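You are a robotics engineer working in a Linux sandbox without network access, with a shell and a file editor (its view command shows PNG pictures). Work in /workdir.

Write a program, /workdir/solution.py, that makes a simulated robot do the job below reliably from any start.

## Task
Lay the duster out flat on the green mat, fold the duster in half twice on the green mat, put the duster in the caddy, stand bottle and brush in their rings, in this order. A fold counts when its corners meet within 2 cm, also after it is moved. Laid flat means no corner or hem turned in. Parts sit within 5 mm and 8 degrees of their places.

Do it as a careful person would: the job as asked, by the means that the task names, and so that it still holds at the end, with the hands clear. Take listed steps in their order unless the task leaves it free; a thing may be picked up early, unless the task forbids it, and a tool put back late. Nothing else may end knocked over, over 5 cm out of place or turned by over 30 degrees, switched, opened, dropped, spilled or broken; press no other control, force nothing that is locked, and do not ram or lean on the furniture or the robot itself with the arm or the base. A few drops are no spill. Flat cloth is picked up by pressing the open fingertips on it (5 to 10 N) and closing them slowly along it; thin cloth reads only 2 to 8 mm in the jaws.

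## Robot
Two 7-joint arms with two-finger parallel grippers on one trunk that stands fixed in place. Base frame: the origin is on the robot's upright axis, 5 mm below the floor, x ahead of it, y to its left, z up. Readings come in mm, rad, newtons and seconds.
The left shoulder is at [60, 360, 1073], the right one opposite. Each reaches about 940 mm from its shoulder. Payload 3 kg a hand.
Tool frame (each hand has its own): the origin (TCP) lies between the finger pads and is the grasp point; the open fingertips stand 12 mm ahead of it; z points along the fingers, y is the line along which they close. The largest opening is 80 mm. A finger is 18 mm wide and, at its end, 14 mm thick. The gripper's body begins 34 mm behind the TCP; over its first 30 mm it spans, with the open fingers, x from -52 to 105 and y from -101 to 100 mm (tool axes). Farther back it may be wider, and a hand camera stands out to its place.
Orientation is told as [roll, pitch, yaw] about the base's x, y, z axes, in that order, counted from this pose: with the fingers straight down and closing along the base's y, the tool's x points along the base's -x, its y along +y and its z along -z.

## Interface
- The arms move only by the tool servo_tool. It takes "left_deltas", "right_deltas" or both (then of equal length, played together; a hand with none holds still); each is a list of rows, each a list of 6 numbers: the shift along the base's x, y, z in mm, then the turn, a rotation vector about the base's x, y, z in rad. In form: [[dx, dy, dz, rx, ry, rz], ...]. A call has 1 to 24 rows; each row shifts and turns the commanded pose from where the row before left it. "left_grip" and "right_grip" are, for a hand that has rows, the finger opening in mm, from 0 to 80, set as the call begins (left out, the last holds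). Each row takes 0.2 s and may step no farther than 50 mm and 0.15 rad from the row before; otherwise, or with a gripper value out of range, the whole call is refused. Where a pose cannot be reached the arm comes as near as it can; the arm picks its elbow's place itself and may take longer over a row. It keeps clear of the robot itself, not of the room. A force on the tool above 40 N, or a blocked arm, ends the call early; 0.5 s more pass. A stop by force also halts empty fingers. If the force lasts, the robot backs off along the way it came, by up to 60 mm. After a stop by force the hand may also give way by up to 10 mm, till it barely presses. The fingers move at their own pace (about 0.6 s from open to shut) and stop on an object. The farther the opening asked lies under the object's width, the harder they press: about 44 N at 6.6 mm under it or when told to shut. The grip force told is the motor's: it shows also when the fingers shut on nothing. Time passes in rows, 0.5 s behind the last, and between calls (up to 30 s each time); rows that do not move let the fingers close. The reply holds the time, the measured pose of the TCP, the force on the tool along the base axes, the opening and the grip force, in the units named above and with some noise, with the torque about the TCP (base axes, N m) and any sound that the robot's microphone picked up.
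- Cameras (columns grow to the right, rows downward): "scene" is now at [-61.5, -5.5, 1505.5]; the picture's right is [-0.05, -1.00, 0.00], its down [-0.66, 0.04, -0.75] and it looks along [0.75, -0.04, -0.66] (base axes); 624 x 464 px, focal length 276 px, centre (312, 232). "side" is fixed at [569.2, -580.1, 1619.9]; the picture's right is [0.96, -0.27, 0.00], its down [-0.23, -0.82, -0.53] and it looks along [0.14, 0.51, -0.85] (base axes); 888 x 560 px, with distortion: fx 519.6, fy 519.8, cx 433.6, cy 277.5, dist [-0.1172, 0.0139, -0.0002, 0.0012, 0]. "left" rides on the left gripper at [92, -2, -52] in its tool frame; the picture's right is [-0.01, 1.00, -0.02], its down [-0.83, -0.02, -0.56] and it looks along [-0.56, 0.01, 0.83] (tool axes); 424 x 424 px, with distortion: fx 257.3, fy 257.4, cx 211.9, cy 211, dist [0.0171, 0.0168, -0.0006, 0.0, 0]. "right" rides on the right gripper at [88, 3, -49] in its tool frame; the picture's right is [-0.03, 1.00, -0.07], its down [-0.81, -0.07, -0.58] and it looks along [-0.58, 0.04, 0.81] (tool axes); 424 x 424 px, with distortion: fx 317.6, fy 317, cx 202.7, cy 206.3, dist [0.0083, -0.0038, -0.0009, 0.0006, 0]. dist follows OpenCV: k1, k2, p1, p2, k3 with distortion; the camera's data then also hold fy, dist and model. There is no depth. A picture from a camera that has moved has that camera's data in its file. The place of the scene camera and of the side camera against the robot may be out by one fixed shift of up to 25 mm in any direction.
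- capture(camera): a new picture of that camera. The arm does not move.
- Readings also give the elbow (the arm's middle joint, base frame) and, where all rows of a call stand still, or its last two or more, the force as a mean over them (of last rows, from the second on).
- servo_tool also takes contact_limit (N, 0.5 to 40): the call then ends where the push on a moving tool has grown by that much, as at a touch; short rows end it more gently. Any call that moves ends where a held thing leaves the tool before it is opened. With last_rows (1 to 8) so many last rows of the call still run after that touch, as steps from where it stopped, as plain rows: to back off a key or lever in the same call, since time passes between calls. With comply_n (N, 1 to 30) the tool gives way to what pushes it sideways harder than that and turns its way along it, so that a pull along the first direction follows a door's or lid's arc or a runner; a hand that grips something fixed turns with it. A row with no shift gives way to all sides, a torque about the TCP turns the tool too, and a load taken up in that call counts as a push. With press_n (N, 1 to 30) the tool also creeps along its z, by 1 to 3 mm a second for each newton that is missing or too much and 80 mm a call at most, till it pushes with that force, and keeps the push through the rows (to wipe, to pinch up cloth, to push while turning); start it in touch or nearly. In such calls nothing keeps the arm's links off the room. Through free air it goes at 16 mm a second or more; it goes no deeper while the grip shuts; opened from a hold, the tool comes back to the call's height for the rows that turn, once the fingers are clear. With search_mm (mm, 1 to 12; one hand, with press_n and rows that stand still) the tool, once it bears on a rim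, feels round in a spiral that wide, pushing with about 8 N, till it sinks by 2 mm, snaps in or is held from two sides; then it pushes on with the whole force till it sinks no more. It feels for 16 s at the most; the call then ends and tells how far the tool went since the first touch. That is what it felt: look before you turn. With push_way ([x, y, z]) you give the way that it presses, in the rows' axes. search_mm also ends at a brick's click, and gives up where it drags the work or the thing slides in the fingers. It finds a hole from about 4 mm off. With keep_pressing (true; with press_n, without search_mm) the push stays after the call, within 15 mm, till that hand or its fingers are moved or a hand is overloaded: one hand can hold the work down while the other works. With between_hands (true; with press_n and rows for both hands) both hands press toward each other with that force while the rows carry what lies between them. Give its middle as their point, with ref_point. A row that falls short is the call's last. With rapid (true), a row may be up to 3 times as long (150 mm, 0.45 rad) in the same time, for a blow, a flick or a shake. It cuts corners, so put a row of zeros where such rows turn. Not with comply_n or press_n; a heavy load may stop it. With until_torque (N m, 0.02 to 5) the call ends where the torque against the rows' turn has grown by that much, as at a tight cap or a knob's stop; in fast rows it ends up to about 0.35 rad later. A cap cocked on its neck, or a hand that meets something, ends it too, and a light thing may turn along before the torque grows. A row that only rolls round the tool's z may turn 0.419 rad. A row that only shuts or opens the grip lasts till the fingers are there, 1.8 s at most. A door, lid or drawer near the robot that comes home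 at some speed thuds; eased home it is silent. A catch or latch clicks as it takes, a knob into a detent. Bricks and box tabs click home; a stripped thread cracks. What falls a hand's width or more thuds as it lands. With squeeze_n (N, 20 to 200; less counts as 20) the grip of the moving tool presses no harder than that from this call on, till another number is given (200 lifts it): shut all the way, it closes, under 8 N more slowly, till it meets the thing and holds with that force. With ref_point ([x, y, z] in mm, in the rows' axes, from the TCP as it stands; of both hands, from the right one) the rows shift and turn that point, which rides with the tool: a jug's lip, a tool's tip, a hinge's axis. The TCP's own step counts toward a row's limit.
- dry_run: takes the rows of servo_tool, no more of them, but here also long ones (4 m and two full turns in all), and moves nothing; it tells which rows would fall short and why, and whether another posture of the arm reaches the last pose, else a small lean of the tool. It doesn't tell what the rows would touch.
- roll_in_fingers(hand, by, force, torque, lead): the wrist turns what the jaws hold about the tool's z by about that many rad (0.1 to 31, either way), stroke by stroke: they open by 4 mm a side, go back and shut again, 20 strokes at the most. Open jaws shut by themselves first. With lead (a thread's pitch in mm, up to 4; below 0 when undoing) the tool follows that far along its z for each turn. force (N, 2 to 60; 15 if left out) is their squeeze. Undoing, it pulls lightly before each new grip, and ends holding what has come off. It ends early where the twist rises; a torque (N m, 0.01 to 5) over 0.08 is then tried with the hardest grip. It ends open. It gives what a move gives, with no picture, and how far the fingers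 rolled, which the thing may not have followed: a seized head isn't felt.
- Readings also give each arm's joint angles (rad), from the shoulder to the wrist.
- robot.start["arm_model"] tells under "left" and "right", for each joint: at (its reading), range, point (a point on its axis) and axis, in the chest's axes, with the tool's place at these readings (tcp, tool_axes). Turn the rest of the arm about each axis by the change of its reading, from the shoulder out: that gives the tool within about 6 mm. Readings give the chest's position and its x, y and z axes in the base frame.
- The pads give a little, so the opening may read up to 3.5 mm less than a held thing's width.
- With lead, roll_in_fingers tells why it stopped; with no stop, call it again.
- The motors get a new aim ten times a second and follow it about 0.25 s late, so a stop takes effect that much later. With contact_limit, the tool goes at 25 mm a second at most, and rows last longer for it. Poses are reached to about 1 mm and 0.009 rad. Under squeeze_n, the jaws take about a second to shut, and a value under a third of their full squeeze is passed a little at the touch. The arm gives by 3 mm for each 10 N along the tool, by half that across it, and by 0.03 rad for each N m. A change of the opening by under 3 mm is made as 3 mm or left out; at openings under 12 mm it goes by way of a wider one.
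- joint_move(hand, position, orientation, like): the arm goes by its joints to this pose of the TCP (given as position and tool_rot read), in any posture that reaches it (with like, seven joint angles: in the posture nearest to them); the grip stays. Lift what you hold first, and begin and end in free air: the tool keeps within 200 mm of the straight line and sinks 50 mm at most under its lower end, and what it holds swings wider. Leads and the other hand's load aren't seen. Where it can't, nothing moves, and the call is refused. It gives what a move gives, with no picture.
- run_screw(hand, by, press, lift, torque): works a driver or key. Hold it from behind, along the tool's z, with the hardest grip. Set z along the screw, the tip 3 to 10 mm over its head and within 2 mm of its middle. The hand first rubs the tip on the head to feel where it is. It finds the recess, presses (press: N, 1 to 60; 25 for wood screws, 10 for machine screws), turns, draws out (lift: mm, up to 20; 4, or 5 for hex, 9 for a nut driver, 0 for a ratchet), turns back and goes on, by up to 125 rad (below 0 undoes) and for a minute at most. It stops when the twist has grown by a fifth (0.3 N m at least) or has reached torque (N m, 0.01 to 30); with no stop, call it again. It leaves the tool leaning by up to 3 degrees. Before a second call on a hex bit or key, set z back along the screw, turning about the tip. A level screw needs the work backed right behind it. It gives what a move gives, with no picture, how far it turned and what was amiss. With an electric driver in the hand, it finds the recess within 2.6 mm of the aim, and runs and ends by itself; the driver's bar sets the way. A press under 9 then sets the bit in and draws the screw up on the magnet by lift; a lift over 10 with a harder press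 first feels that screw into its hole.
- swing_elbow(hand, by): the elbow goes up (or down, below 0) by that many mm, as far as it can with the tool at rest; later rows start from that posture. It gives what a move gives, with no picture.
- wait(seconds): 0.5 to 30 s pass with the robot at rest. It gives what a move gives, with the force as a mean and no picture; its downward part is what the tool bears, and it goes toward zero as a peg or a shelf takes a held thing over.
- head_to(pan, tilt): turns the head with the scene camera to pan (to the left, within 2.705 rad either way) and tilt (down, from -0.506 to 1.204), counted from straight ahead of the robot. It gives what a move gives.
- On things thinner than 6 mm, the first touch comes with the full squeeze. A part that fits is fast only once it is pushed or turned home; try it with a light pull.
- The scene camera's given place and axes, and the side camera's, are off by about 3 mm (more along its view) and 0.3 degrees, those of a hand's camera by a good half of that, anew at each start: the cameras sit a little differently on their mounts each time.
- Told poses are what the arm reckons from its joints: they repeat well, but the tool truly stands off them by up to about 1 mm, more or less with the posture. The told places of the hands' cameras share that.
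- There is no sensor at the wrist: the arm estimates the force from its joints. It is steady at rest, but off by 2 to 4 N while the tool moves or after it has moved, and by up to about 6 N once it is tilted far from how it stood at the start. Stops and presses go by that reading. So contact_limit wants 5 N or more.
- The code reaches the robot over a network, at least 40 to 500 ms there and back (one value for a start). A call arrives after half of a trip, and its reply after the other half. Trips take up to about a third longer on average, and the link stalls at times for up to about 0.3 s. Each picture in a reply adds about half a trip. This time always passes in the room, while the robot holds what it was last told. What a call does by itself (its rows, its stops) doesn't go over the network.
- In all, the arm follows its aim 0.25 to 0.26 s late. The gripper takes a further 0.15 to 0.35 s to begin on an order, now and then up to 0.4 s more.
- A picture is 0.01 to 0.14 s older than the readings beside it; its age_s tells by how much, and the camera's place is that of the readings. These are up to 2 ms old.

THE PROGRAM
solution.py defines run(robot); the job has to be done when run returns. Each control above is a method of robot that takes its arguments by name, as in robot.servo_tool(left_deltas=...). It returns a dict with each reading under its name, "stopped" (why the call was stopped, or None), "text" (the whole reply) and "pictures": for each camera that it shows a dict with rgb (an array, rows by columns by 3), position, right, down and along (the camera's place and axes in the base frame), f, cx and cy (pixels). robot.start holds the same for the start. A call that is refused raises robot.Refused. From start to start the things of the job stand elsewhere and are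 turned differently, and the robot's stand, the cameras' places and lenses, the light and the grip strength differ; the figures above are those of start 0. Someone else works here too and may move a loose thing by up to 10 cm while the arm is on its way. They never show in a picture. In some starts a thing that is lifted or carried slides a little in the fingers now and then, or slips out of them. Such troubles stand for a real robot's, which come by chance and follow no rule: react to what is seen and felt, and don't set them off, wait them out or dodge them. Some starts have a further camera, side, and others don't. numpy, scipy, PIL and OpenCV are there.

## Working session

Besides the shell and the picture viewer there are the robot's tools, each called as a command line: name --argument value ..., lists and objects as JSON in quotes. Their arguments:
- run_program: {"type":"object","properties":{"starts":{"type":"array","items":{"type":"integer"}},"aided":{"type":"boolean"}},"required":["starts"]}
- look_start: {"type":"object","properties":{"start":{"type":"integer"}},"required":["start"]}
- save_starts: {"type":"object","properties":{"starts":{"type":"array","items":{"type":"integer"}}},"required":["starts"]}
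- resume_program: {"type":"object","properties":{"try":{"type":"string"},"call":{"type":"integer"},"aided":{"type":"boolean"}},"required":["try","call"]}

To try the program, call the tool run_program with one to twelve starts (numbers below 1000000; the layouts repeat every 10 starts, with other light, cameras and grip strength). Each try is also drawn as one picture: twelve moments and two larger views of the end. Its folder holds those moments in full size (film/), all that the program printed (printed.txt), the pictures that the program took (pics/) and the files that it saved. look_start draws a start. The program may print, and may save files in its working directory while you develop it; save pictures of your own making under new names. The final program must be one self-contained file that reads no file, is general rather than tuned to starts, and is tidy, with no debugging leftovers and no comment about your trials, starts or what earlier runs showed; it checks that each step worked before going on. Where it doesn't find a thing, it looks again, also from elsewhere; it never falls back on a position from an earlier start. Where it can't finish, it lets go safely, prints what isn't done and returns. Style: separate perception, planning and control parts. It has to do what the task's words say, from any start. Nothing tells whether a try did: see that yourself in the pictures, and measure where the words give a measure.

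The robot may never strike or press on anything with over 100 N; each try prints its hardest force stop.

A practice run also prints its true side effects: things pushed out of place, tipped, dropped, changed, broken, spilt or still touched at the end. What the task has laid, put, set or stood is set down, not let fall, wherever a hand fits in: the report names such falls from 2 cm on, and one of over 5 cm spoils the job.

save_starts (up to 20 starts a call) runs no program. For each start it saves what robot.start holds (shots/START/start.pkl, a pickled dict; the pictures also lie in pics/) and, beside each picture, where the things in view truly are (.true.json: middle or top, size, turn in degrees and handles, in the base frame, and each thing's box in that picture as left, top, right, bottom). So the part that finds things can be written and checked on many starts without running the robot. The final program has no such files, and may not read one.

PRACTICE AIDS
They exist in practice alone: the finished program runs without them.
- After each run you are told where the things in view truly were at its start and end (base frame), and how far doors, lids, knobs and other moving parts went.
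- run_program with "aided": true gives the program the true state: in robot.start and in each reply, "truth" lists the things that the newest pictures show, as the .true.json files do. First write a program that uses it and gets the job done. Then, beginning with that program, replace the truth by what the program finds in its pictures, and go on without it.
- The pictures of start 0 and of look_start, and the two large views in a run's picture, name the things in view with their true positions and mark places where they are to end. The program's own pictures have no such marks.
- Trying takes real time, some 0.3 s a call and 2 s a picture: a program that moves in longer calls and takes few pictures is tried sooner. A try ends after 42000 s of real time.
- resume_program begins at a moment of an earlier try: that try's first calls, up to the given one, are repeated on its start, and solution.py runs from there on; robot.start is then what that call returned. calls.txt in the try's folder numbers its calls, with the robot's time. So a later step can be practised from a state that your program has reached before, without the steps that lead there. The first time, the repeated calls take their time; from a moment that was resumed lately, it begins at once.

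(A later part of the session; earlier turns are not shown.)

```bash
cd /workdir && cat src/p5_job.py | sed -n 1,480p
```

```text
# ----------------------------------------------------------------------------------------------------------------
# The job
# ----------------------------------------------------------------------------------------------------------------

FREE_HEIGHT = 260.0
SHEET_INSET = 35.0
STRIP_INSET = 58.0
# A hem is laid aside by its lap, as the layers shift against each other in the bends that follow. It follows the far
# corner by its gains, as a corner that lies off also tells how much of the hem is in the jaws.
SHEET_LAP, SHEET_GAINS = np.array([0.5, -5.5]), np.array([1.55, 0.75])
STRIP_LAP, STRIP_GAINS = np.array([-2.0, 2.0]), np.array([1.3, 0.6])
SLANTS = ((0.0, 0.0), (0.0, 0.35), (-0.35, 0.0), (0.0, -0.35))
BASE_FRAME = Frame((0.0, 0.0, USUAL_TABLE_HEIGHT), 0.0)


class Job:
    """The steps of the task, each of which looks, acts and checks."""

    def __init__(self, robot):
        self.rig = Rig(robot, BASE_FRAME)
        self.planner = Planner(self.rig.arms(), 0.0)
        self.table = self.caddy = self.duster = self.quad = None
        self.resting, self.spots, self.tints = set(), {}, {}
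        self.survey_slants = cycle(((0.25, -0.3), (0.1, -0.45), (0.4, -0.15)))

    # Getting about

    def approach(self, plan, grip=WIDE_OPEN, alone=True, stage=0):
        """Takes a hand to that stage of its plan."""
        rig, hand, goal, posture = self.rig, plan.hand, plan.poses[stage], plan.postures[stage]
        for other in HANDS:
            if alone and other != hand:
                self.park(other)
        self.resting.discard(hand)
        way = self.planner.transit(hand, rig.angles(hand), goal, posture)
        if rig.glide({hand: way}, step=49, swing=0.149, grip=grip):
            raise Setback(f"the {hand} hand was held up on its way")
        if not rig.arrived(hand, goal) or np.abs(rig.angles(hand) - posture).max() > 1.2:
            log("posture", hand, rig.angles(hand), posture, rig.pose(hand).point - goal.point, "other arm" in rig.reading["text"])  #D
            aloft = raised(goal, max(0.0, FREE_HEIGHT - goal.point[2]))
            rig.rise([hand], max(0.0, FREE_HEIGHT - rig.pose(hand).point[2]))
            with suppress(Setback):
                rig.take_posture(hand, aloft, posture)
            rig.move({hand: [aloft, goal]})

    def park(self, hand):
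        if hand not in self.resting:
            self.approach(self.planner.rest(hand), alone=False)
            self.resting.add(hand)

    def view(self, hand, target, half, slant=(0.0, 0.0), height=0.0):
        self.approach(self.planner.lookout(hand, self.rig.camera(hand), at(target, height), half, slant))
        return self.rig.look(hand)

    def scan(self, name, colour, centre, half, height, least_area):
        """Roughly where the head camera sees the thing of that colour."""
        for hand in HANDS:
            self.park(hand)
        for pan, tilt in ((0.0, 0.75), (0.5, 0.75), (-0.5, 0.75), (0.0, 0.45)):
            self.rig.turn_head(pan, tilt)
            spot = spot_patch(self.rig.look("scene"), colour, centre, np.array(half), height, least_area)
            if spot is not None:
                return spot
        raise Setback(f"the {name} was not found")

    def let_go(self):
        """Sets down whatever the hands hold, opens them and lifts them clear."""
        rig = self.rig
        for hand in sorted(set(HANDS) - self.resting):
            with suppress(Setback):
                if rig.holds(hand):
                    goal = rig.pose(hand)
                    while goal.point[2] > 34 and self.planner.clearance(goal, rig.opening(hand)) > 10:
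                        goal = raised(goal, -4)
                    rig.lower(hand, goal)
                rig.pause([hand], 3, grip=min(WIDE_OPEN, rig.opening(hand) + 36))
                rig.rise([hand], np.clip(200 - rig.pose(hand).point[2], 30, 90), step=12)

    def persist(self, step, tries):
        """Tries the step until it works."""
        for remaining in reversed(range(tries)):
            try:
                return step()
            except Setback as setback:
                log("SETBACK", setback)  #D
                self.let_go()
                if not remaining:
                    raise setback

    # Survey

    def survey(self):
        """Finds the mat, which gives the work frame, and the table's edge."""
        rig = self.rig
        self.settle(BASE_FRAME, 0.0)
        near = self.scan("mat", "green", (750, 0), (400, 900), 0.0, 30000)
        views = [self.view("right", near - (20, 0), 290, (0.0, slant)) for slant in next(self.survey_slants)]
        rig.whites["right"] = views[0].white
        height = mat_height(views, near)
        frame, half = self.mat_frame(views, near, height)
        self.settle(frame, -half[0] - 30)
        frame, half = self.mat_frame(views, np.zeros(2), self.feel_mat())
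        edges = [find_table_edge(View(view.picture, frame, view.white), half) for view in views]
        edges = [edge for edge in edges if edge is not None]
        if not edges or np.ptp(edges) > 14:
            raise Setback("the table's edge was not found")
        self.settle(frame, np.mean(edges))
        self.table = Table(np.mean(edges), half)
        log("table", edges, half)  #D

    def mat_frame(self, views, near, height):
        """The frame in the middle of the mat, and the mat's half sizes."""
        frame = self.rig.frame
        found = find_mat([View(view.picture, frame, view.white) for view in views], near, height)
        if found is None:
            raise Setback("the mat was not found")
        mat, half = found
        return Frame(frame.to_base(at(mat.centre, height)), frame.yaw + mat.yaw), half

    def feel_mat(self):
        """The mat's height, by touch."""
        plan = self.planner.choose("right", self.planner.strokes("right", [np.array([-110, 20])], [0], [(0, 0)]))
        self.approach(plan, grip=36)
        self.rig.press_down({"right": raised(plan.poses[1], -30)}, 62, 5)
        height = self.rig.pose("right").point[2] - FINGERTIP
        log("touch", height)  #D
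        self.rig.rise(["right"], 90)
        return height

    def settle(self, frame, edge):
        self.rig.use_frame(frame)
        self.planner = Planner(self.rig.arms(), edge)

    def locate_caddy(self):
        near = self.scan("caddy", "yellow", (0, 300), (210, 500), 20.0, 20000)
        for slant in SLANTS:
            view = self.view("left", near, 230, slant)
            self.rig.whites["left"] = view.white
            caddy = find_caddy(view, near, self.caddy)
            if caddy:
                log("caddy", caddy.centre, caddy.yaw)  #D
                self.caddy = caddy
                return self.planner.note_caddy(caddy)
        raise Setback("the caddy was not found")

    def around_caddy(self):
        offsets = ((20, 190), (0, 0), (120, 330), (-80, 330), (260, 120), (0, -250), (20, 500), (260, -120))
        return list(self.caddy.centre + offsets)

    def locate_parts(self):
        """Looks all around the caddy for the parts that have not been seen yet."""
        for near in self.around_caddy():
            missing = [part for part in PARTS if part not in self.spots]
            if not missing:
                return
            with suppress(Setback):
                view = self.view("left", near, 250)
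                for part in missing:
                    spot = find_part(view, part, near, 220.0, self.caddy)
                    if spot is not None:
                        self.tints[part] = part_tint(view, part, spot)
                        self.note_part(part, spot)

    def see_part(self, part, ring):
        """How the part stands or lies now. Looks where it was last, then all around the caddy."""
        self.locate_parts()
        places = [self.spots[part]] + self.around_caddy() if part in self.spots else []
        for certainty, near in product((0.33, 0.12), places):
            for _ in range(3):
                views = []
                for slant in (0.5, 0.0, -0.5):
                    with suppress(Setback):
                        views.append(self.view("left", near, 190, (0.0, slant), 50.0))
                search = (15.0, 0.0) if length(near - ring) < 8 else (260.0, certainty)
                stance = find_stance(views, part, self.tints[part], near, *search)
                log("  TRUE part", near, true_part(part), true_tilt(part), stance and stance.foot + stance.axis * part.profile[-1][0] / 2 - true_part(part))  #D
                if stance is None:
                    break
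                self.note_part(part, (stance.foot + stance.head)[:2] / 2)
                if length(self.spots[part] - near) < 70:
                    return stance
                near = self.spots[part]
        raise Failure(f"the {part.name} was not found")

    def note_part(self, part, spot):
        self.spots[part] = spot
        self.planner.note_part(part, spot)

    def lane(self):
        """The y along which the duster is folded: on the mat and clear of the caddy."""
        caddy_side = rectangle(self.caddy, CADDY_HALF)[:, 1].min()
        return min(DUSTER_SIDE / 2 + 16 - self.table.mat_half[1], caddy_side - DUSTER_SIDE / 2 - 25)

    # The duster

    def locate_duster(self):
        self.duster = self.scan("duster", "red", (0, -50), (200, 430), 15.0, 6000)

    def see_duster(self, half, height, slants=((0.0, 0.0),)):
        """The duster's outline, from a look that is aimed at its middle."""
        for extra in SLANTS:
            aim = self.duster
            views = [self.view("right", aim, half, np.add(slant, extra)) for slant in slants]
            outline = find_duster(views, self.table, aim, half + 60.0, height)
            if caddy_strayed(views[0], self.caddy):
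                self.locate_caddy()
            if outline is None:
                self.locate_duster()
                continue
            self.duster = middle(outline)
            if length(self.duster - aim) < 75:
                return outline
        raise Setback("the duster was not found")

    def see_quad(self, half, ply, yaw=0.0):
        self.quad = Quad(self.see_duster(half, ply.height), yaw)
        quad = self.quad; log("quad", quad.centre, round(quad.yaw, 2), quad.sides.round(), quad.bluntness.round(), round(quad.raggedness), round(area(quad.outline) / DUSTER_SIDE ** 2, 2))  #D
        return self.quad

    def check_fold(self, ply):
        """Makes sure that the cloth on the mat has about the size that it should have."""
        self.duster = np.array([-90.0, self.lane()])
        sides = self.see_quad(ply.half.max() + 45, ply).sides
        if np.abs(sides.reshape(2, 2).mean(axis=0) - 2 * ply.half).max() > 30:
            raise Failure("the fold came out crooked")

    def stroke(self, plans, opening, above, force, step):
        rig = self.rig
        for plan in plans:
            self.approach(plan, grip=opening, alone=plan is plans[0])
        rig.press_down({plan.hand: plan.poses[1] for plan in plans}, above, force)
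        paths = {plan.hand: [raised(pose, rig.pose(plan.hand).point[2] - plan.poses[1].point[2])
                             for pose in plan.poses[2:]] for plan in plans}
        rig.glide(paths, step=step, swing=0.1, press_n=force, push_way=DOWN)
        rig.rise(paths, 80)

    def tug(self, plan):
        log("tug", plan.hand, plan.poses[1].point[:2].round(), plan.poses[-1].point[:2].round(), round(np.arccos(-plan.poses[-1].axes[2, 2]), 1))  #D
        self.stroke([plan], 0.0, 14, 7, 12)

    def pluck(self, plan):
        """Lifts the cloth close to a corner, so that a tuck under it falls open."""
        rig, hand = self.rig, plan.hand
        self.approach(plan, grip=56)
        rig.press_down({hand: plan.poses[1]}, 14, 7)
        rig.pause([hand], 6, grip=0, press_n=7, push_way=DOWN)
        log("pluck", plan.poses[1].point, rig.opening(hand), plan.poses[1].axes[2])  #D
        rig.glide({hand: [raised(plan.poses[1], 95)]}, step=12)
        log("up", rig.opening(hand)); tell("up")  #D
        rig.glide({hand: [raised(plan.poses[2], 16)]}, step=12)
        rig.pause([hand], 2, grip=40)
        rig.rise([hand], 70)

    def slide_pack(self, start, goal):
        self.stroke([self.planner.shift_pack(start, goal)], WIDE_OPEN, 30, 5, 8)
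        self.duster = goal.centre

    def draw_out(self):
        """Draws the heap on to the mat by the corner that sticks out towards it."""
        self.locate_duster()
        tips = find_tips(self.see_duster(170, LAYER, ((0.0, 0.0), (0.0, 0.9))))
        if not tips:
            raise Setback("no corner of the duster shows")
        tip = max(tips, key=lambda tip: tip.point[1] - 0.2 * tip.point[0] - 30 * tip.angle)
        tip = tip._replace(inward=unit(tip.inward + 0.6 * unit(self.duster - tip.point)))
        tip = hook_tip(self, tip)  #D
        goal = np.array([100.0, self.lane() + DUSTER_SIDE / 2 + 15])
        self.tug(self.planner.tug(tip, goal, unit((-0.6, -1)), [TIP_INSET]))
        self.duster = np.array([30.0, self.lane() - 30])

    def spread(self):
        """Tugs at the corners until the duster lies flat, and slides it on to the mat."""
        leeway, tugs = -3.0, 0
        for count in range(36):
            quad = self.see_quad(250, SHEET)
            if lies_flat(quad, self.table, min(0.03 + 0.002 * count, 0.07)):
                if (np.abs(quad.corners) - self.table.mat_half).max() < leeway:
                    rec("flat", corners=quad.corners)  #D
                    return
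                leeway, tugs = leeway + 4, 0
                with suppress(Setback):
                    pair = self.planner.shift_sheet(quad, Place(np.array([-6.0, self.lane()]), 0.0))
                    log("tug sheet")  #D
                    self.stroke(pair.plans, 0.0, 10, 6, 8)
                    continue
            corners = four_tips(quad.outline)
            corners = np.where(length(corners - quad.corners)[:, None] < 20, quad.corners, corners)
            targets = rectangle(self.planner.spread_place(self.lane()), DUSTER_SIDE / 2)
            tugs += 1
            if tugs % 7:
                self.tug(self.planner.next_tug(corners, targets))
            else:
                missing = shortfalls(corners, targets).sum(axis=1) + 2 * quad.bluntness
                self.pluck(self.planner.pluck(corner_tip(corners, missing.argmax())))
        raise Setback("the duster does not come flat")

    def scoop(self, plans, ply):
        """Takes the overhanging hem into the jaws."""
        rig, hands = self.rig, [plan.hand for plan in plans]
        for plan in plans:
            self.approach(plan, alone=plan is plans[0])
        rig.move({plan.hand: plan.poses[1:SCOOP_POSES - 1] for plan in plans}, step=20)
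        rig.move({plan.hand: [plan.poses[SCOOP_POSES - 1]] for plan in plans}, step=10)
        rig.pause(hands, 2, grip=0)
        log("scooped", [(rig.opening(hand), rig.pose(hand).point, (rig.pose(hand).axes[1] * 10).round()) for hand in hands])  #D
        peek(self, hands); rec(f"scoop{ply.height / LAYER:.0f}", hands=hands)  #D
        if min(map(rig.opening, hands)) < ply.thickness:
            rig.pause(hands, 3, grip=WIDE_OPEN)
            rig.move({plan.hand: plan.poses[SCOOP_POSES - 2::-1] for plan in plans}, step=12)
            raise Setback("the jaws missed the hem")

    def lay_hem(self, plans, shifts, ply, stage):
        """Takes the hem along the rest of its arc, shifted, and lets it go."""
        rig, hands = self.rig, [plan.hand for plan in plans]
        paths = {plan.hand: shifted_plan(plan, at(shift)).poses[stage:] for plan, shift in zip(plans, shifts)}
        rig.move(paths, step=12)
        log("release", np.round(shifts).tolist(), [(rig.opening(p.hand), rig.pose(p.hand).point - p.poses[-1].point) for p in plans])  #D
        peek(self, hands); rec(f"release{ply.height / LAYER:.0f}", hands=hands)  #D
        rig.pause(hands, 2, grip=ply.release)
        rig.rise(hands, 70, step=12)

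    def corner_miss(self, hand, expected, ply):
        """How far from the expected place the hand's camera sees the far corner on its side. Zero if it is hidden."""
        corner = find_corner(self.rig.look(hand), self.table, expected, SIDE[hand], ply.height)
        log("corner", hand, expected, corner); _G.setdefault("seen", {})[hand] = corner  #D
        return corner - expected

    def tauten(self, plans):
        """Draws the held hem taut, and returns the plans with the hands that far apart."""
        rig, outward = self.rig, {hand: SIDE[hand] * LEFT for hand in HANDS}
        rig.glide({hand: [shifted(rig.aims[hand], 14 * outward[hand])] for hand in HANDS}, step=1.5, contact_limit=5)
        gain = np.mean([(rig.aims[plan.hand].point - plan.poses[0].point) @ outward[plan.hand] for plan in plans])
        return [shifted_plan(plan, (gain - 2.5) * outward[plan.hand]) for plan in plans]

    def haul_to_edge(self, grips):
        """Draws the flat duster's near hem over the table's edge, far enough at each hand's y.

        Returns how far to the left of the hands the hem then lies.
        """
        edge = self.table.edge
        goals = np.array([(edge - SHEET.overhang, grips[hand] + SIDE[hand] * SHEET_INSET) for hand in HANDS])
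        quad = self.see_quad(250, SHEET)
        corners = np.array([(near_hem(quad.outline, y - 20 * SIDE[hand]), y)
                            for hand, y in zip(HANDS, quad.corners[[0, 3], 1])])
        for _ in range(3):
            self.stroke(self.planner.haul(corners, goals).plans, 0.0, 10, 6, 12)
            self.duster = np.array([edge + 75, goals[:, 1].mean()])
            outline = self.see_duster(220, SHEET.height)
            corners = np.array([(near_hem(outline, grips[hand]), side_hem(outline, edge + 5, SIDE[hand]))
                                for hand in HANDS])
            log("hems", corners[:, 0] - edge, (corners - goals)[:, 1]); _G["hems"] = corners[::-1, 0] - edge  #D
            if np.abs(corners - goals).max() < 12:
                break
        return (corners - goals)[:, 1].mean().clip(-12, 12)

    def fold_once(self):
        """Both hands take the near hem over to the far one."""
        lane = self.lane()
        grips = {hand: lane + SIDE[hand] * (DUSTER_SIDE / 2 - SHEET_INSET) for hand in HANDS}
        plans = self.planner.fold_sheet(grips, DUSTER_SIDE / 2 + 8 - self.table.mat_half[0]).plans
        offset = self.haul_to_edge(grips)
        plans, lane = [shifted_plan(plan, offset * LEFT) for plan in plans], lane + offset
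        self.scoop(plans, SHEET)
        plans = self.tauten(plans)
        self.rig.move({plan.hand: plan.poses[SCOOP_POSES:-2] for plan in plans}, step=18)
        far = plans[0].poses[-3].point[0] - SHEET.path[-3][0]
        misses = np.array([self.corner_miss(plan.hand, np.array([far, lane + SIDE[plan.hand] * DUSTER_SIDE / 2]), SHEET)
                           for plan in plans])
        rec("miss1", misses=misses.copy(), hems=_G["hems"], seen=dict(_G["seen"]))  #D
        misses[:, 1] = misses[:, 1].mean()
        self.lay_hem(plans, SHEET_GAINS * misses + SHEET_LAP, SHEET, -2)
        self.check_fold(STRIP)
        rec("fold1", corners=self.quad.corners)  #D

    def bring_to_edge(self, angle, ply):
        """Turns the folded cloth to that angle and slides it over the edge. Returns it as it then lies."""
        quad = self.see_quad(length(ply.half) + 30, ply, self.quad.yaw)
        centre, reach = quad.centre, np.abs(towards(angle)) @ ply.half
        goal = np.array([self.table.edge - ply.overhang + reach, self.lane()])
        for _ in range(4):
            self.slide_pack(Place(centre, quad.yaw), Place(goal, angle + 0.05 * (angle - quad.yaw)))
            quad = self.see_quad(reach + 55, ply, angle)
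            centre = overhanging_centre(quad, ply.half)
            log("at edge", centre - goal, round(quad.yaw - angle, 3), quad.corners.round().tolist())  #D
            if abs(centre[0] - goal[0]) < 5 and abs(quad.yaw - angle) < 0.05:
                break
        rec(f"edge{ply.height / LAYER:.0f}", err=centre - goal, yaw=quad.yaw - angle, corners=quad.corners)  #D
        if abs(centre[0] - goal[0]) > 14:
            raise Setback("the folded duster does not slide to the table's edge")
        return quad

    def fold_twice(self):
        """The right hand takes the near end of the strip over to the far one, which the left hand watches."""
        self.locate_parts()
        quad = self.bring_to_edge(np.pi / 2, STRIP)
        y = side_hem(quad.outline, self.table.edge + 18, SIDE["left"]) - STRIP_INSET
        drift = 0.5 * (y - quad.centre[1])
        far = np.array([DUSTER_SIDE / 2 + 7 - self.table.mat_half[0], y + drift])
        plan = self.planner.choose("right", self.planner.folds(y, far, STRIP), STRIP.release)
        expected = far + (0, STRIP_INSET)
        watch = self.planner.watch("left", self.rig.camera("left"), expected, plan)
        self.scoop([plan], STRIP)
        self.rig.move({plan.hand: plan.poses[SCOOP_POSES:-3]}, step=18)
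        self.approach(watch, alone=False)
        taut = find_lower_corner(self.rig.look("left"), self.table, expected)
        rec("miss2", misses=[taut - expected], seen=dict(left=taut), expected=expected)  #D
        self.rig.move({plan.hand: [plan.poses[-3]]}, step=12)
        dragged = find_lower_corner(self.rig.look("left"), self.table, taut)
        rec("miss2b", misses=[dragged - expected], seen=dict(left=dragged))  #D
        self.lay_hem([plan], [STRIP_GAINS * (taut - expected) + (dragged - taut) * (1, 0) + STRIP_LAP], STRIP, -2)
        self.check_fold(STACK)
        rec("fold2", corners=self.quad.corners)  #D

    def stow(self):
        """Carries the stack by its loose corners and lays it in the caddy's bay."""
        rig = self.rig
        y = self.bring_to_edge(0.75 * np.pi, STACK).corners[1, 1]
        self.locate_caddy()
        self.park("left")
        sighted = fit_caddy(rig.look("scene"), self.caddy.centre)
        self.locate_parts()
        bay = Place(self.caddy.bay, wrap(self.caddy.yaw, np.pi / 2))
        plan = best_plan(lambda hand: self.planner.stow(hand, y, bay), HANDS)
        hand, over = plan.hand, SCOOP_POSES + len(HOIST)
        log("stow", hand, plan.score, y, bay)  #D
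        self.scoop([plan], STACK)
        rig.move({hand: plan.poses[SCOOP_POSES:over + 1]}, step=20, swing=0.1)
        rig.move({hand: self.follow_caddy(hand, plan.poses[over:], sighted)}, step=11)
        peek(self, [hand]); rec("release4", hands=[hand])  #D
        rig.pause([hand], 3, grip=STACK.release)
        rig.rise([hand], 80, step=12)
        self.check_bay()

    def follow_caddy(self, hand, poses, sighted):
        """The poses, moved along with the caddy if the head camera no longer sees it where it was sighted."""
        known = self.caddy
        now = fit_caddy(self.rig.look("scene"), known.centre)
        log("head sees", sighted and now and (now.centre - sighted.centre, round(now.yaw - sighted.yaw, 2)))  #D
        if not (sighted and now) or length(now.centre - sighted.centre) < 12:
            return poses
        self.caddy = moved_caddy(known, now.centre - sighted.centre, wrap(now.yaw - sighted.yaw, np.pi))
        self.planner.note_caddy(self.caddy)
        poses = [carried_over(pose, known, self.caddy) for pose in poses]
        return self.planner.choose(hand, [(0, poses)], STACK.release).poses

    def check_bay(self):
        bay, yaw = self.caddy.bay, self.caddy.yaw
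        for slant in SLANTS:
            view = self.view("left", bay, 170, slant)
            outline = find_duster([view], self.table, bay, 170.0, STACK.height + CADDY_FLOOR)
            if outline is not None: quad = Quad(outline, wrap(yaw, np.pi / 2)); log("in bay", spin(quad.centre - bay, -yaw), np.abs(spin(outline - bay, -yaw)).max(), quad.sides.round(), true_bay()); rec("bay", off=true_bay(), yaw=wrap(quad.yaw - yaw, np.pi / 2))  #D
            if outline is not None and np.abs(spin(middle(outline) - bay, -yaw)).max() < 32:
                return
        raise Failure("the duster does not lie in the bay")

    # Bottle and brush

    def grip_part(self, hand, part, width):
        self.rig.pause([hand], 2, grip=0)
        log("gripped", self.rig.opening(hand))  #D
        if abs(self.rig.opening(hand) - width) > 8:
            raise Setback(f"the fingers missed the {part.name}")

    def carry_part(self, hand, part, poses):
        """Takes the part along the poses, and keeps in mind where it was last held."""
        try:
            self.rig.move({hand: poses}, step=20, swing=0.1)
        finally:
            self.note_part(part, self.rig.pose(hand).point[:2])
        if self.rig.opening(hand) < 15:
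            raise Setback(f"the {part.name} slipped out of the fingers")

    def leave_part(self, hand, clear):
        self.rig.pause([hand], 2, grip=min(WIDE_OPEN, self.rig.opening(hand) + 32))
        self.rig.move({hand: [clear]}, step=15)

    def set_aside(self, part, stance, tried):
        """Picks the part up from where it has fallen and sets it down on a free spot."""
        plan, height, _ = self.planner.with_things(**{part.name: []}).rescue(part, stance, tried)
        rig, hand, width = self.rig, plan.hand, girth(part, height)
```

```bash
cd /workdir && sed -n 480,600p src/p5_job.py; cat src/p4_control.py; grep -n "def find_corner" -A48 src/p2_perception.py
```

```text
        rig, hand, width = self.rig, plan.hand, girth(part, height)
        log("aside", hand, height, plan.score, plan.poses[1].axes[:, 2], plan.poses[-2].axes[2], plan.poses[-2].point)  #D
        tried.append(height)
        self.approach(plan, grip=width + FALLEN_PLAY)
        rig.glide({hand: [plan.poses[1]]}, step=4, contact_limit=9)
        log("short by", rig.pose(hand).point - plan.poses[1].point)  #D
        self.grip_part(hand, part, width)
        self.carry_part(hand, part, plan.poses[2:-2])
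        rig.look(hand); log("held", true_part(part) - plan.poses[-3].point, true_tilt(part))  #D
        rig.lower(hand, raised(plan.poses[-2], -8))
        self.leave_part(hand, plan.poses[-1])
        tried.clear()

    def sight_ring(self, plan, ring):
        """How far from its known place the hand sees the ring, from where the plan ends."""
        self.approach(plan, stage=-1)
        seen, clarity = find_ring(Chart(self.rig.look(plan.hand), ring, 60.0, RING_HEIGHT, cell=0.5), ring)
        log("ring", ring - true_ring(ring), seen.centre - true_ring(ring), seen.radius, round(clarity, 2))  #D
        if clarity < 0.18:
            raise Setback("the ring is not where it was seen")
        return at(seen.centre - ring)

    def sight_part(self, plan, part):
        """How far from its known place the hand sees the standing part, from where the plan begins."""
        self.approach(plan)
        spot = find_part(self.rig.look(plan.hand), part, self.spots[part], 14.0)
        log("sighted", self.spots[part] - true_part(part)[:2], spot is not None and spot - true_part(part)[:2])  #D
        if spot is None or length(spot - self.spots[part]) > 14:
            raise Setback(f"the {part.name} is not where it was seen")
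        return at(spot - self.spots[part])

    def put_in_ring(self, part, ring):
        """Carries the standing part to its ring and stands it there, or else puts it back."""
        rig, planner = self.rig, self.planner.with_things(**{part.name: []})
        plan = best_plan(lambda hand: planner.stand(hand, part, self.spots[part], ring), HANDS, 2.2)
        log("stand", part.name, plan.hand, round(plan.score, 2), plan.poses[-1].axes[:, 2], plan.poses[4].point - at(ring, part.head))  #D
        hand, ring_miss, part_miss = plan.hand, self.sight_ring(plan, ring), self.sight_part(plan, part)
        ring_miss = ring_miss + hook_offset()  #D
        before, grip, *way = (shifted(pose, part_miss) for pose in plan.poses[:3])
        *onward, seat, clear = (shifted(pose, ring_miss) for pose in plan.poses[3:])
        rig.move({hand: [before, grip]}, step=15, grip=PART_OPENING)
        self.grip_part(hand, part, girth(part, part.head))
        self.carry_part(hand, part, way + onward)
        if rig.insert(hand, seat) or not rig.holds(hand):
            log("seated", rig.pose(hand).point - seat.point, rig.opening(hand))  #D
            return self.leave_part(hand, clear)
        self.carry_part(hand, part, (way + onward)[::-1])
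        rig.lower(hand, grip)
        self.leave_part(hand, before)
        raise Setback(f"the {part.name} did not go into its ring")

    def stand_part(self, part):
        """Looks at the part and does what is needed next, until it is seen standing in its ring."""
        tried = []
        for count in range(20):
            self.locate_caddy()
            ring = self.caddy.rings[PARTS.index(part)].centre
            stance = self.see_part(part, ring)
            if length(stance.head - at(ring, CADDY_FLOOR + part.head)) < 15:
                return self.note_part(part, ring)
            try:
                if stands_free(stance, self.caddy) and count % 4 < 3:
                    self.put_in_ring(part, ring)
                else:
                    self.set_aside(part, stance, tried)
            except Setback:
                log("SETBACK", traceback.format_exc().splitlines()[-1][20:90])  #D
                self.let_go()
        raise Failure(f"the {part.name} could not be got into its ring")


def run(robot):
    job = Job(robot)
    tasks = [
        ("lay the duster out flat", [job.survey, job.locate_caddy, job.draw_out, job.spread], 3),
        ("fold it twice", [job.fold_once, job.fold_twice], 3),
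        ("put it in the caddy", [job.stow], 3),
    ] + [(f"stand the {part.name} in its ring", [partial(job.stand_part, part)], 3) for part in PARTS]
    try:
        while tasks:
            _, steps, tries = tasks[0]
            for step in steps:
                job.persist(step, tries)
            tasks.pop(0)
            if hook_task(job, len(tasks)): return  #D
    except Failure as failure:
        print(f"Not done, as {failure}: {', '.join(name for name, _, _ in tasks)}.")
        log("FAILURE", failure)  #D
    finally:
        job.let_go()
        for hand in HANDS:
            with suppress(Setback):
                job.park(hand)
# ----------------------------------------------------------------------------------------------------------------
# Control
# ----------------------------------------------------------------------------------------------------------------

DOWN = [0, 0, -1]


class Rig:
    """The robot, spoken to in the work frame."""

    def __init__(self, robot, frame):
        self.robot, self.reading = robot, robot.start
        self.whites, self.cameras = {}, {}
        self.frame, self.aims = frame, {}
        self.resync(HANDS)

    def use_frame(self, frame):
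        self.frame = frame
        self.resync(HANDS)

    def arms(self):
        start = self.robot.start
        return {hand: Arm(start["arm_model"][hand], start["chest position"], self.frame) for hand in HANDS}

    def pose(self, hand):
        axes = Rotation.from_euler("xyz", self.reading[f"{hand}_tool_rot"]).as_matrix() @ FINGERS_DOWN
        return Pose(self.frame.from_base(self.reading[f"{hand}_position"]), self.frame.axes.T @ axes)

    def angles(self, hand):
        return np.array(self.reading[f"{hand}_joint angles"], float)

    def opening(self, hand):
        return self.reading[f"{hand}_gripper_width"]

    def holds(self, hand):
        return self.opening(hand) > 1 and self.reading[f"{hand}_finger_force"] > 5

    def resync(self, hands):
        self.aims.update({hand: self.pose(hand) for hand in hands})

    def look(self, camera):
        picture = self.robot.capture(camera=camera)["pictures"][camera]
        fingers = [held_at(self.pose(camera), finger)
                   for finger in finger_shapes(self.opening(camera))] if camera in HANDS else ()
        white = self.whites[camera] if camera in self.whites else table_white(picture["rgb"])
        return View(picture, self.frame, white, fingers)

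    def camera(self, hand):
        """The hand camera's pose in the tool's frame, and its focal length."""
        if hand not in self.cameras:
            view, tool = self.look(hand), self.pose(hand)
            self.cameras[hand] = Pose((view.eye - tool.point) @ tool.axes, tool.axes.T @ view.axes), view.picture["f"]
        return self.cameras[hand]

    def order(self, control, **arguments):
        try:
            self.reading = control(**arguments)
        except self.robot.Refused as refusal:
            raise Setback(f"the robot refused a move ({refusal})") from refusal

    def servo(self, rows, grip, **options):
        for hand in rows:
            options[f"{hand}_deltas"] = rows[hand]
            if grip is not None:
                options[f"{hand}_grip"] = float(grip)
        self.order(self.robot.servo_tool, **options)
        return self.reading["stopped"]

    def glide(self, paths, step=40.0, swing=0.14, grip=None, **options):
        """Leads the hands together through their poses. Returns why they were stopped, or None."""
        rows = {hand: [] for hand in paths}
        for goals in zip(*paths.values()):
            changes = np.array([np.r_[goal.point - self.aims[hand].point,
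                                      Rotation.from_matrix(goal.axes @ self.aims[hand].axes.T).as_rotvec()]
                                for hand, goal in zip(paths, goals)])
            count = 1 + int(max(length(changes[:, :3]).max() / step, length(changes[:, 3:]).max() / swing))
            for hand, goal, change in zip(paths, goals, changes):
                rows[hand] += [(change.reshape(2, 3) @ self.frame.axes.T / count).ravel().tolist()] * count
                self.aims[hand] = goal
        for first in range(0, max(map(len, rows.values())), 24):
            if self.servo({hand: rows[hand][first:first + 24] for hand in paths}, grip, **options):
                self.resync(paths)
                return self.reading["stopped"]
        self.resync([hand for hand in paths if length(self.pose(hand).point - self.aims[hand].point) > 2.5])
        return None

    def arrived(self, hand, goal, tolerance=8.0):
        pose = self.pose(hand)
        twist = Rotation.from_matrix(pose.axes @ goal.axes.T).magnitude()
        return length(pose.point - goal.point) < tolerance and twist < 0.1

    def move(self, paths, **options):
        """Glides, and makes sure that the hands got there."""
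        stopped = self.glide(paths, **options)
        if stopped:
            raise Setback(f"a move was cut short ({stopped})")
        if not all(self.arrived(hand, poses[-1], 14.0) for hand, poses in paths.items()):
            raise Setback("a hand fell short of its place")

    def pause(self, hands, rows, grip=None, **options):
        self.servo({hand: [[0.0] * 6] * rows for hand in hands}, grip, **options)
        if options or self.reading["stopped"]:
            self.resync(hands)

    def rise(self, hands, height, **options):
        self.glide({hand: [raised(self.aims[hand], height)] for hand in hands}, **options)

    def take_posture(self, hand, pose, posture):
        orientation = Rotation.from_matrix(self.frame.axes @ pose.axes @ FINGERS_DOWN).as_euler("xyz")
        self.order(self.robot.joint_move, hand=hand, position=self.frame.to_base(pose.point).tolist(),
                   orientation=orientation.tolist(), like=posture.tolist())
        self.resync([hand])

    def turn_head(self, pan, tilt):
        self.order(self.robot.head_to, pan=pan, tilt=tilt)

    def press_down(self, poses, above, force):
        """Lowers the hands on to what lies at most that far above the poses, and presses on it."""
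        self.move({hand: [raised(pose, above)] for hand, pose in poses.items()}, step=25)
        for _ in range(3):
            self.glide({hand: [pose] for hand, pose in poses.items()}, step=2.5, contact_limit=5)
            if all(self.arrived(hand, pose, 0.65 * above) for hand, pose in poses.items()):
                break
            log("early touch", above, [self.pose(hand).point - pose.point for hand, pose in poses.items()])  #D
        for _ in range(5):
            heights = {hand: self.pose(hand).point[2] for hand in poses}
            self.pause(poses, 3, press_n=force, push_way=DOWN)
            if all(heights[hand] - self.pose(hand).point[2] < 6 for hand in poses):
                log("pressed", above, [round(self.pose(hand).point[2] - pose.point[2], 1) for hand, pose in poses.items()])  #D
                return
        raise Setback("the fingers found nothing to press on")

    def lower(self, hand, goal):
        """Lowers what the hand holds until it bears on something. Returns how far that is above the goal."""
        self.glide({hand: [raised(goal, -4)]}, step=3, contact_limit=9)
        return self.pose(hand).point[2] - goal.point[2]

    def insert(self, hand, goal):
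        """Lowers what the hand holds into a hole, feeling for it from its rim. Returns whether it went in."""
        if self.lower(hand, goal) > 22 and self.holds(hand):
            self.pause([hand], 2, press_n=8, push_way=DOWN, search_mm=7)
            log("searched", self.pose(hand).point - goal.point, self.reading["text"][-300:])  #D
            self.lower(hand, raised(self.pose(hand), goal.point[2] - self.pose(hand).point[2]))
        return self.pose(hand).point[2] - goal.point[2] < 22
351:def find_corner(view, table, near, side, height):
352-    """The far corner on that side of cloth that high, if it shows close to that point, or else the point."""
353-    chart, outward = Chart(view, near, 80.0, 0.0, cell=0.5), np.array([1.0, side])
354-    points = chart.grid[duster_mask(chart, table) & chart.seen & (length(chart.grid - near) < 48)]
355-    if not len(points):
356-        return near
357-    tip = points[(points @ outward).argmax()]
358-    foot = (points[length(points - tip) < 2.25 * height] * outward).max(axis=0) * outward
359-    top = view.eye[:2] + (foot - view.eye[:2]) / chart.scale(1.5 * height)
360-    corner = np.minimum(foot * outward, top * outward) * outward
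361-    show([chart], [corner + box_points(np.arange(-3, 4), np.arange(-3, 4), [0])[:, :2] / 2], "c")  #D
362-    return corner if length(tip - near) < 45 and chart.in_sight(tip[None])[0] else near
363-
364-
365-def find_lower_corner(view, table, near):
366-    """The far left corner of the lower of two layers, if a low view from the left shows it close to that point.
367-
368-    Otherwise the point.
369-    """
370-    chart = Chart(view, near, 70.0, 0.0, cell=0.5)
371-    points = chart.grid[duster_mask(chart, table) & chart.seen & (length(chart.grid - near) < 48)]
372-    if not len(points):
373-        return near
374-    tip = points[(points @ (0.4, 1.0)).argmax()]
375-    show([chart], [tip + box_points(np.arange(-3, 4), np.arange(-3, 4), [0])[:, :2] / 2], "c")  #D
376-    return tip + (2, 2) if length(tip - near) < 45 and chart.in_sight(tip[None])[0] else near
377-
378-
379-def middle(outline):
380-    moments = cv2.moments(np.float32(outline))
381-    return np.array([moments["m10"], moments["m01"]]) / moments["m00"]
382-
383-
384-def near_hem(outline, y):
385-    """The outline's least x around that y."""
386-    aside = np.abs(outline[:, 1] - y)
387-    return outline[aside < aside.min() + 14, 0].min()
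388-
389-
390-def side_hem(outline, x, side):
391-    """The y of the outline's left (side 1) or right (side -1) border around that x."""
392-    return -side * near_hem(outline[:, ::-1] * (-side, 1), x)
393-
394-
395-def find_tips(outline, arm=22):
396-    """The pointed places of an outline."""
397-    before, after = (np.roll(outline, shift, axis=0) - outline for shift in (arm, -arm))
398-    angles = np.arccos(((before * after).sum(axis=1) / (length(before) * length(after))).clip(-1, 1))
399-    sharpest = np.min([np.roll(angles, shift) for shift in range(-arm, arm + 1)], axis=0)
```

```bash
cd /workdir && cat dev/dec.py dev/f2.py dev/ed.py; cat dev/x1.py; diff tmp/src_054/p5_job.py src/p5_job.py; diff tmp/src_054/p3_planning.py src/p3_planning.py
```

```text
import sys; sys.path.insert(0,'/workdir/dev')
from rs import *
R=list(recs([a for a in sys.argv[1:] if a[0]!='-'])); P=(lambda *a:None) if '-q' in sys.argv else print
def loc(q,h,n):
    p,A=q['pose'][h]; d=(q['C'][n]-p); nn=A[:,1]*np.sign(A[0,1]); w=np.cross([0,1,0],nn); return np.array([-d@w, abs(d[1])])
def stat(T): print('mean',I(np.mean(T,0))); print('sd',np.std(T,0))
T=[]
for s,r in R:
    if 'fold1' not in r: continue
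    for k,(h,n,f) in enumerate((('right',0,1),('left',3,2))):
        M,E,F=(r[x] for x in ('miss1','release1','fold1')); p=E['pose'][h][0]
        row=[*loc(E,h,n),M['seen'][h][0]-M['C'][f,0],*M['misses'][k],*np.diff([q['C'][f,0] for q in (M,E,F)]),F['C'][n,0]-p[0],*(F['C'][n]-F['C'][f])]; T.append(row)
        P(s,J(E,h),'held',I(row[:2]),'err',I(row[2]),'miss',I(row[3:5]),'drag',I(row[5:7]),'t-x',I(row[7]),'gap',I(row[8:]))
stat(T); T=[]
for s,r in R:
    if 'fold2' not in r: continue
    h='right'; S0,M,E,F=(r[x] for x in ('scoop2','miss2','release2','fold2')); p=E['pose'][h][0]; far=lambda q:q['C'][[0,1],:2].mean(0)
    row=[*(loc(S0,h,3)+loc(S0,h,2))/2,*(M['seen']['left']-far(M)),*M['misses'][0],*np.diff([far(q)[0] for q in (M,E,F)]),*(F['C'][[2,3]].mean(0)-p)[:2],*stk(F)[[0,3,2],:2].ravel()]; T.append(row)
    P(s,J(E,h)[2:],'held',I(row[:2]),'err',I(row[2:4]),'miss',I(row[4:6]),'drag',I(row[6:8]),'t-x',I(row[8:10]),'|',S(F))
stat(T); T=[]
for s,r in R:
    if 'bay' not in r: continue
    d=lambda a,b:(stk(r[a])-stk(r[b]))[[0,3,2],:2].ravel(); T.append([*d('bay','fold2'),*stk(r['bay'])[[0,3,2],:2].ravel()])
    P(s,'edge',I(d('edge4','fold2')),'stow',I(d('bay','edge4')),'| bay',S(r['bay']),'off',I(r['bay']['off']),f"{r['bay']['yaw']:+.2f}")
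stat(T)
import sys; sys.path.insert(0,'/workdir/dev')
from rs import *
def loc(q,h,n):
    p,A=q['pose'][h]; d=(q['C'][n]-p); nn=A[:,1]*np.sign(A[0,1]); w=np.cross([0,1,0],nn); return np.array([-d@w, abs(d[1])])
T=[]
for s,r in recs([a for a in sys.argv[1:] if a[0]!='-']):
    if 'fold2' not in r: print(s,'-'); continue
    G,S0,M,N,E,F=(r[x] for x in ('edge2','scoop2','miss2','miss2b','release2','fold2')); p=E['pose']['right'][0]; e=M['expected']
    row=[*(G['C'][0]-G['C'][1])[:2],*loc(S0,'right',2),*(M['seen']['left']-M['C'][1,:2]),(N['seen']['left']-N['C'][1,:2])[0],*(M['C'][1,:2]-e),*np.diff([q['C'][1,0] for q in (M,N,F)]),*(F['C'][2]-p)[:2],*stk(F)[[0,3,2],:2].ravel()]; T.append(row)
    if '-q' not in sys.argv: print(s,J(E,'right')[6:10],'stag',I(row[:2]),'held',I(row[2:4]),'err',I(row[4:7]),'true',I(row[7:9]),'drag',I(row[9:11]),'t-x',I(row[11:13]),'|',S(F),'|',S(r['bay']) if 'bay' in r else '')
print('mean',I(np.mean(T,0))); print('sd',np.std(T,0))
import re
def sub(f,a,b,n=1):
    p='/workdir/'+({'1':'src/p1_geometry.py','2':'src/p2_perception.py','3':'src/p3_planning.py','4':'src/p4_control.py','5':'src/p5_job.py'}.get(str(f),f))
    s=open(p).read(); assert s.count(a)>=1 and (n==0 or s.count(a)==n),(s.count(a),a); open(p,'w').write(s.replace(a,b))
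def put(f,name,text,after=None):
    """replace def `name` (or insert after def `after`)"""
    p='/workdir/'+{'1':'src/p1_geometry.py','2':'src/p2_perception.py','3':'src/p3_planning.py','4':'src/p4_control.py','5':'src/p5_job.py'}[str(f)]
    L=open(p).read().rstrip().split('\n'); key=after or name
    hits=[i for i,l in enumerate(L) if re.match(rf'\s{{0,4}}(def|class) {key}\b',l)]; assert len(hits)==1,(key,hits)
    i=hits[0]; ind=len(L[i])-len(L[i].lstrip()); j=i+1
    while j<len(L) and (not L[j].strip() or len(L[j])-len(L[j].lstrip())>ind): j+=1
    k=j
    while not L[k-1].strip(): k-=1
    new=text.strip('\n').split('\n')
    if after: L[k:k]=['']*(1 if ind else 2)+new
    elif text.strip(): L[i:k]=new
    else: L[i:j]=[] if j==len(L) or len(L[j])-len(L[j].lstrip())==ind else ['']
    open(p,'w').write('\n'.join(L).rstrip()+'\n')
PEEK = False
def peek(job, hands): tell("peek")
def hook_tip(job, tip):
    C = own(); log("tip error", tip.point - C[2, :2], tip.inward, tip.angle)
    return tip
10,11c10,11
< SHEET_LAP, SHEET_GAINS = np.array([0.0, -6.0]), np.array([1.55, 0.75])
< STRIP_LAP, STRIP_GAINS = np.array([-2.0, -1.0]), np.array([1.0, 0.4])
---
> SHEET_LAP, SHEET_GAINS = np.array([0.5, -5.5]), np.array([1.55, 0.75])
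> STRIP_LAP, STRIP_GAINS = np.array([-2.0, 2.0]), np.array([1.3, 0.6])
393a394
>         self.locate_parts()
404,406c405,410
<         miss = self.corner_miss("left", expected, STRIP)
<         rec("miss2", misses=[miss.copy()], seen=dict(_G["seen"]))  #D
<         self.lay_hem([plan], [STRIP_GAINS * miss + STRIP_LAP], STRIP, -3)
---
>         taut = find_lower_corner(self.rig.look("left"), self.table, expected)
>         rec("miss2", misses=[taut - expected], seen=dict(left=taut), expected=expected)  #D
>         self.rig.move({plan.hand: [plan.poses[-3]]}, step=12)
>         dragged = find_lower_corner(self.rig.look("left"), self.table, taut)
>         rec("miss2b", misses=[dragged - expected], seen=dict(left=dragged))  #D
>         self.lay_hem([plan], [STRIP_GAINS * (taut - expected) + (dragged - taut) * (1, 0) + STRIP_LAP], STRIP, -2)
287c287
<         """A lookout from the hand's own side that keeps clear of the other hand's plan."""
---
>         """A low lookout from the hand's own side that keeps clear of the other hand's plan."""
290c290
<                          (0.8, 1.1, 1.5), 1.0)
---
>                          (1.9, 1.6, 1.3, 1.0), 1.0)
```

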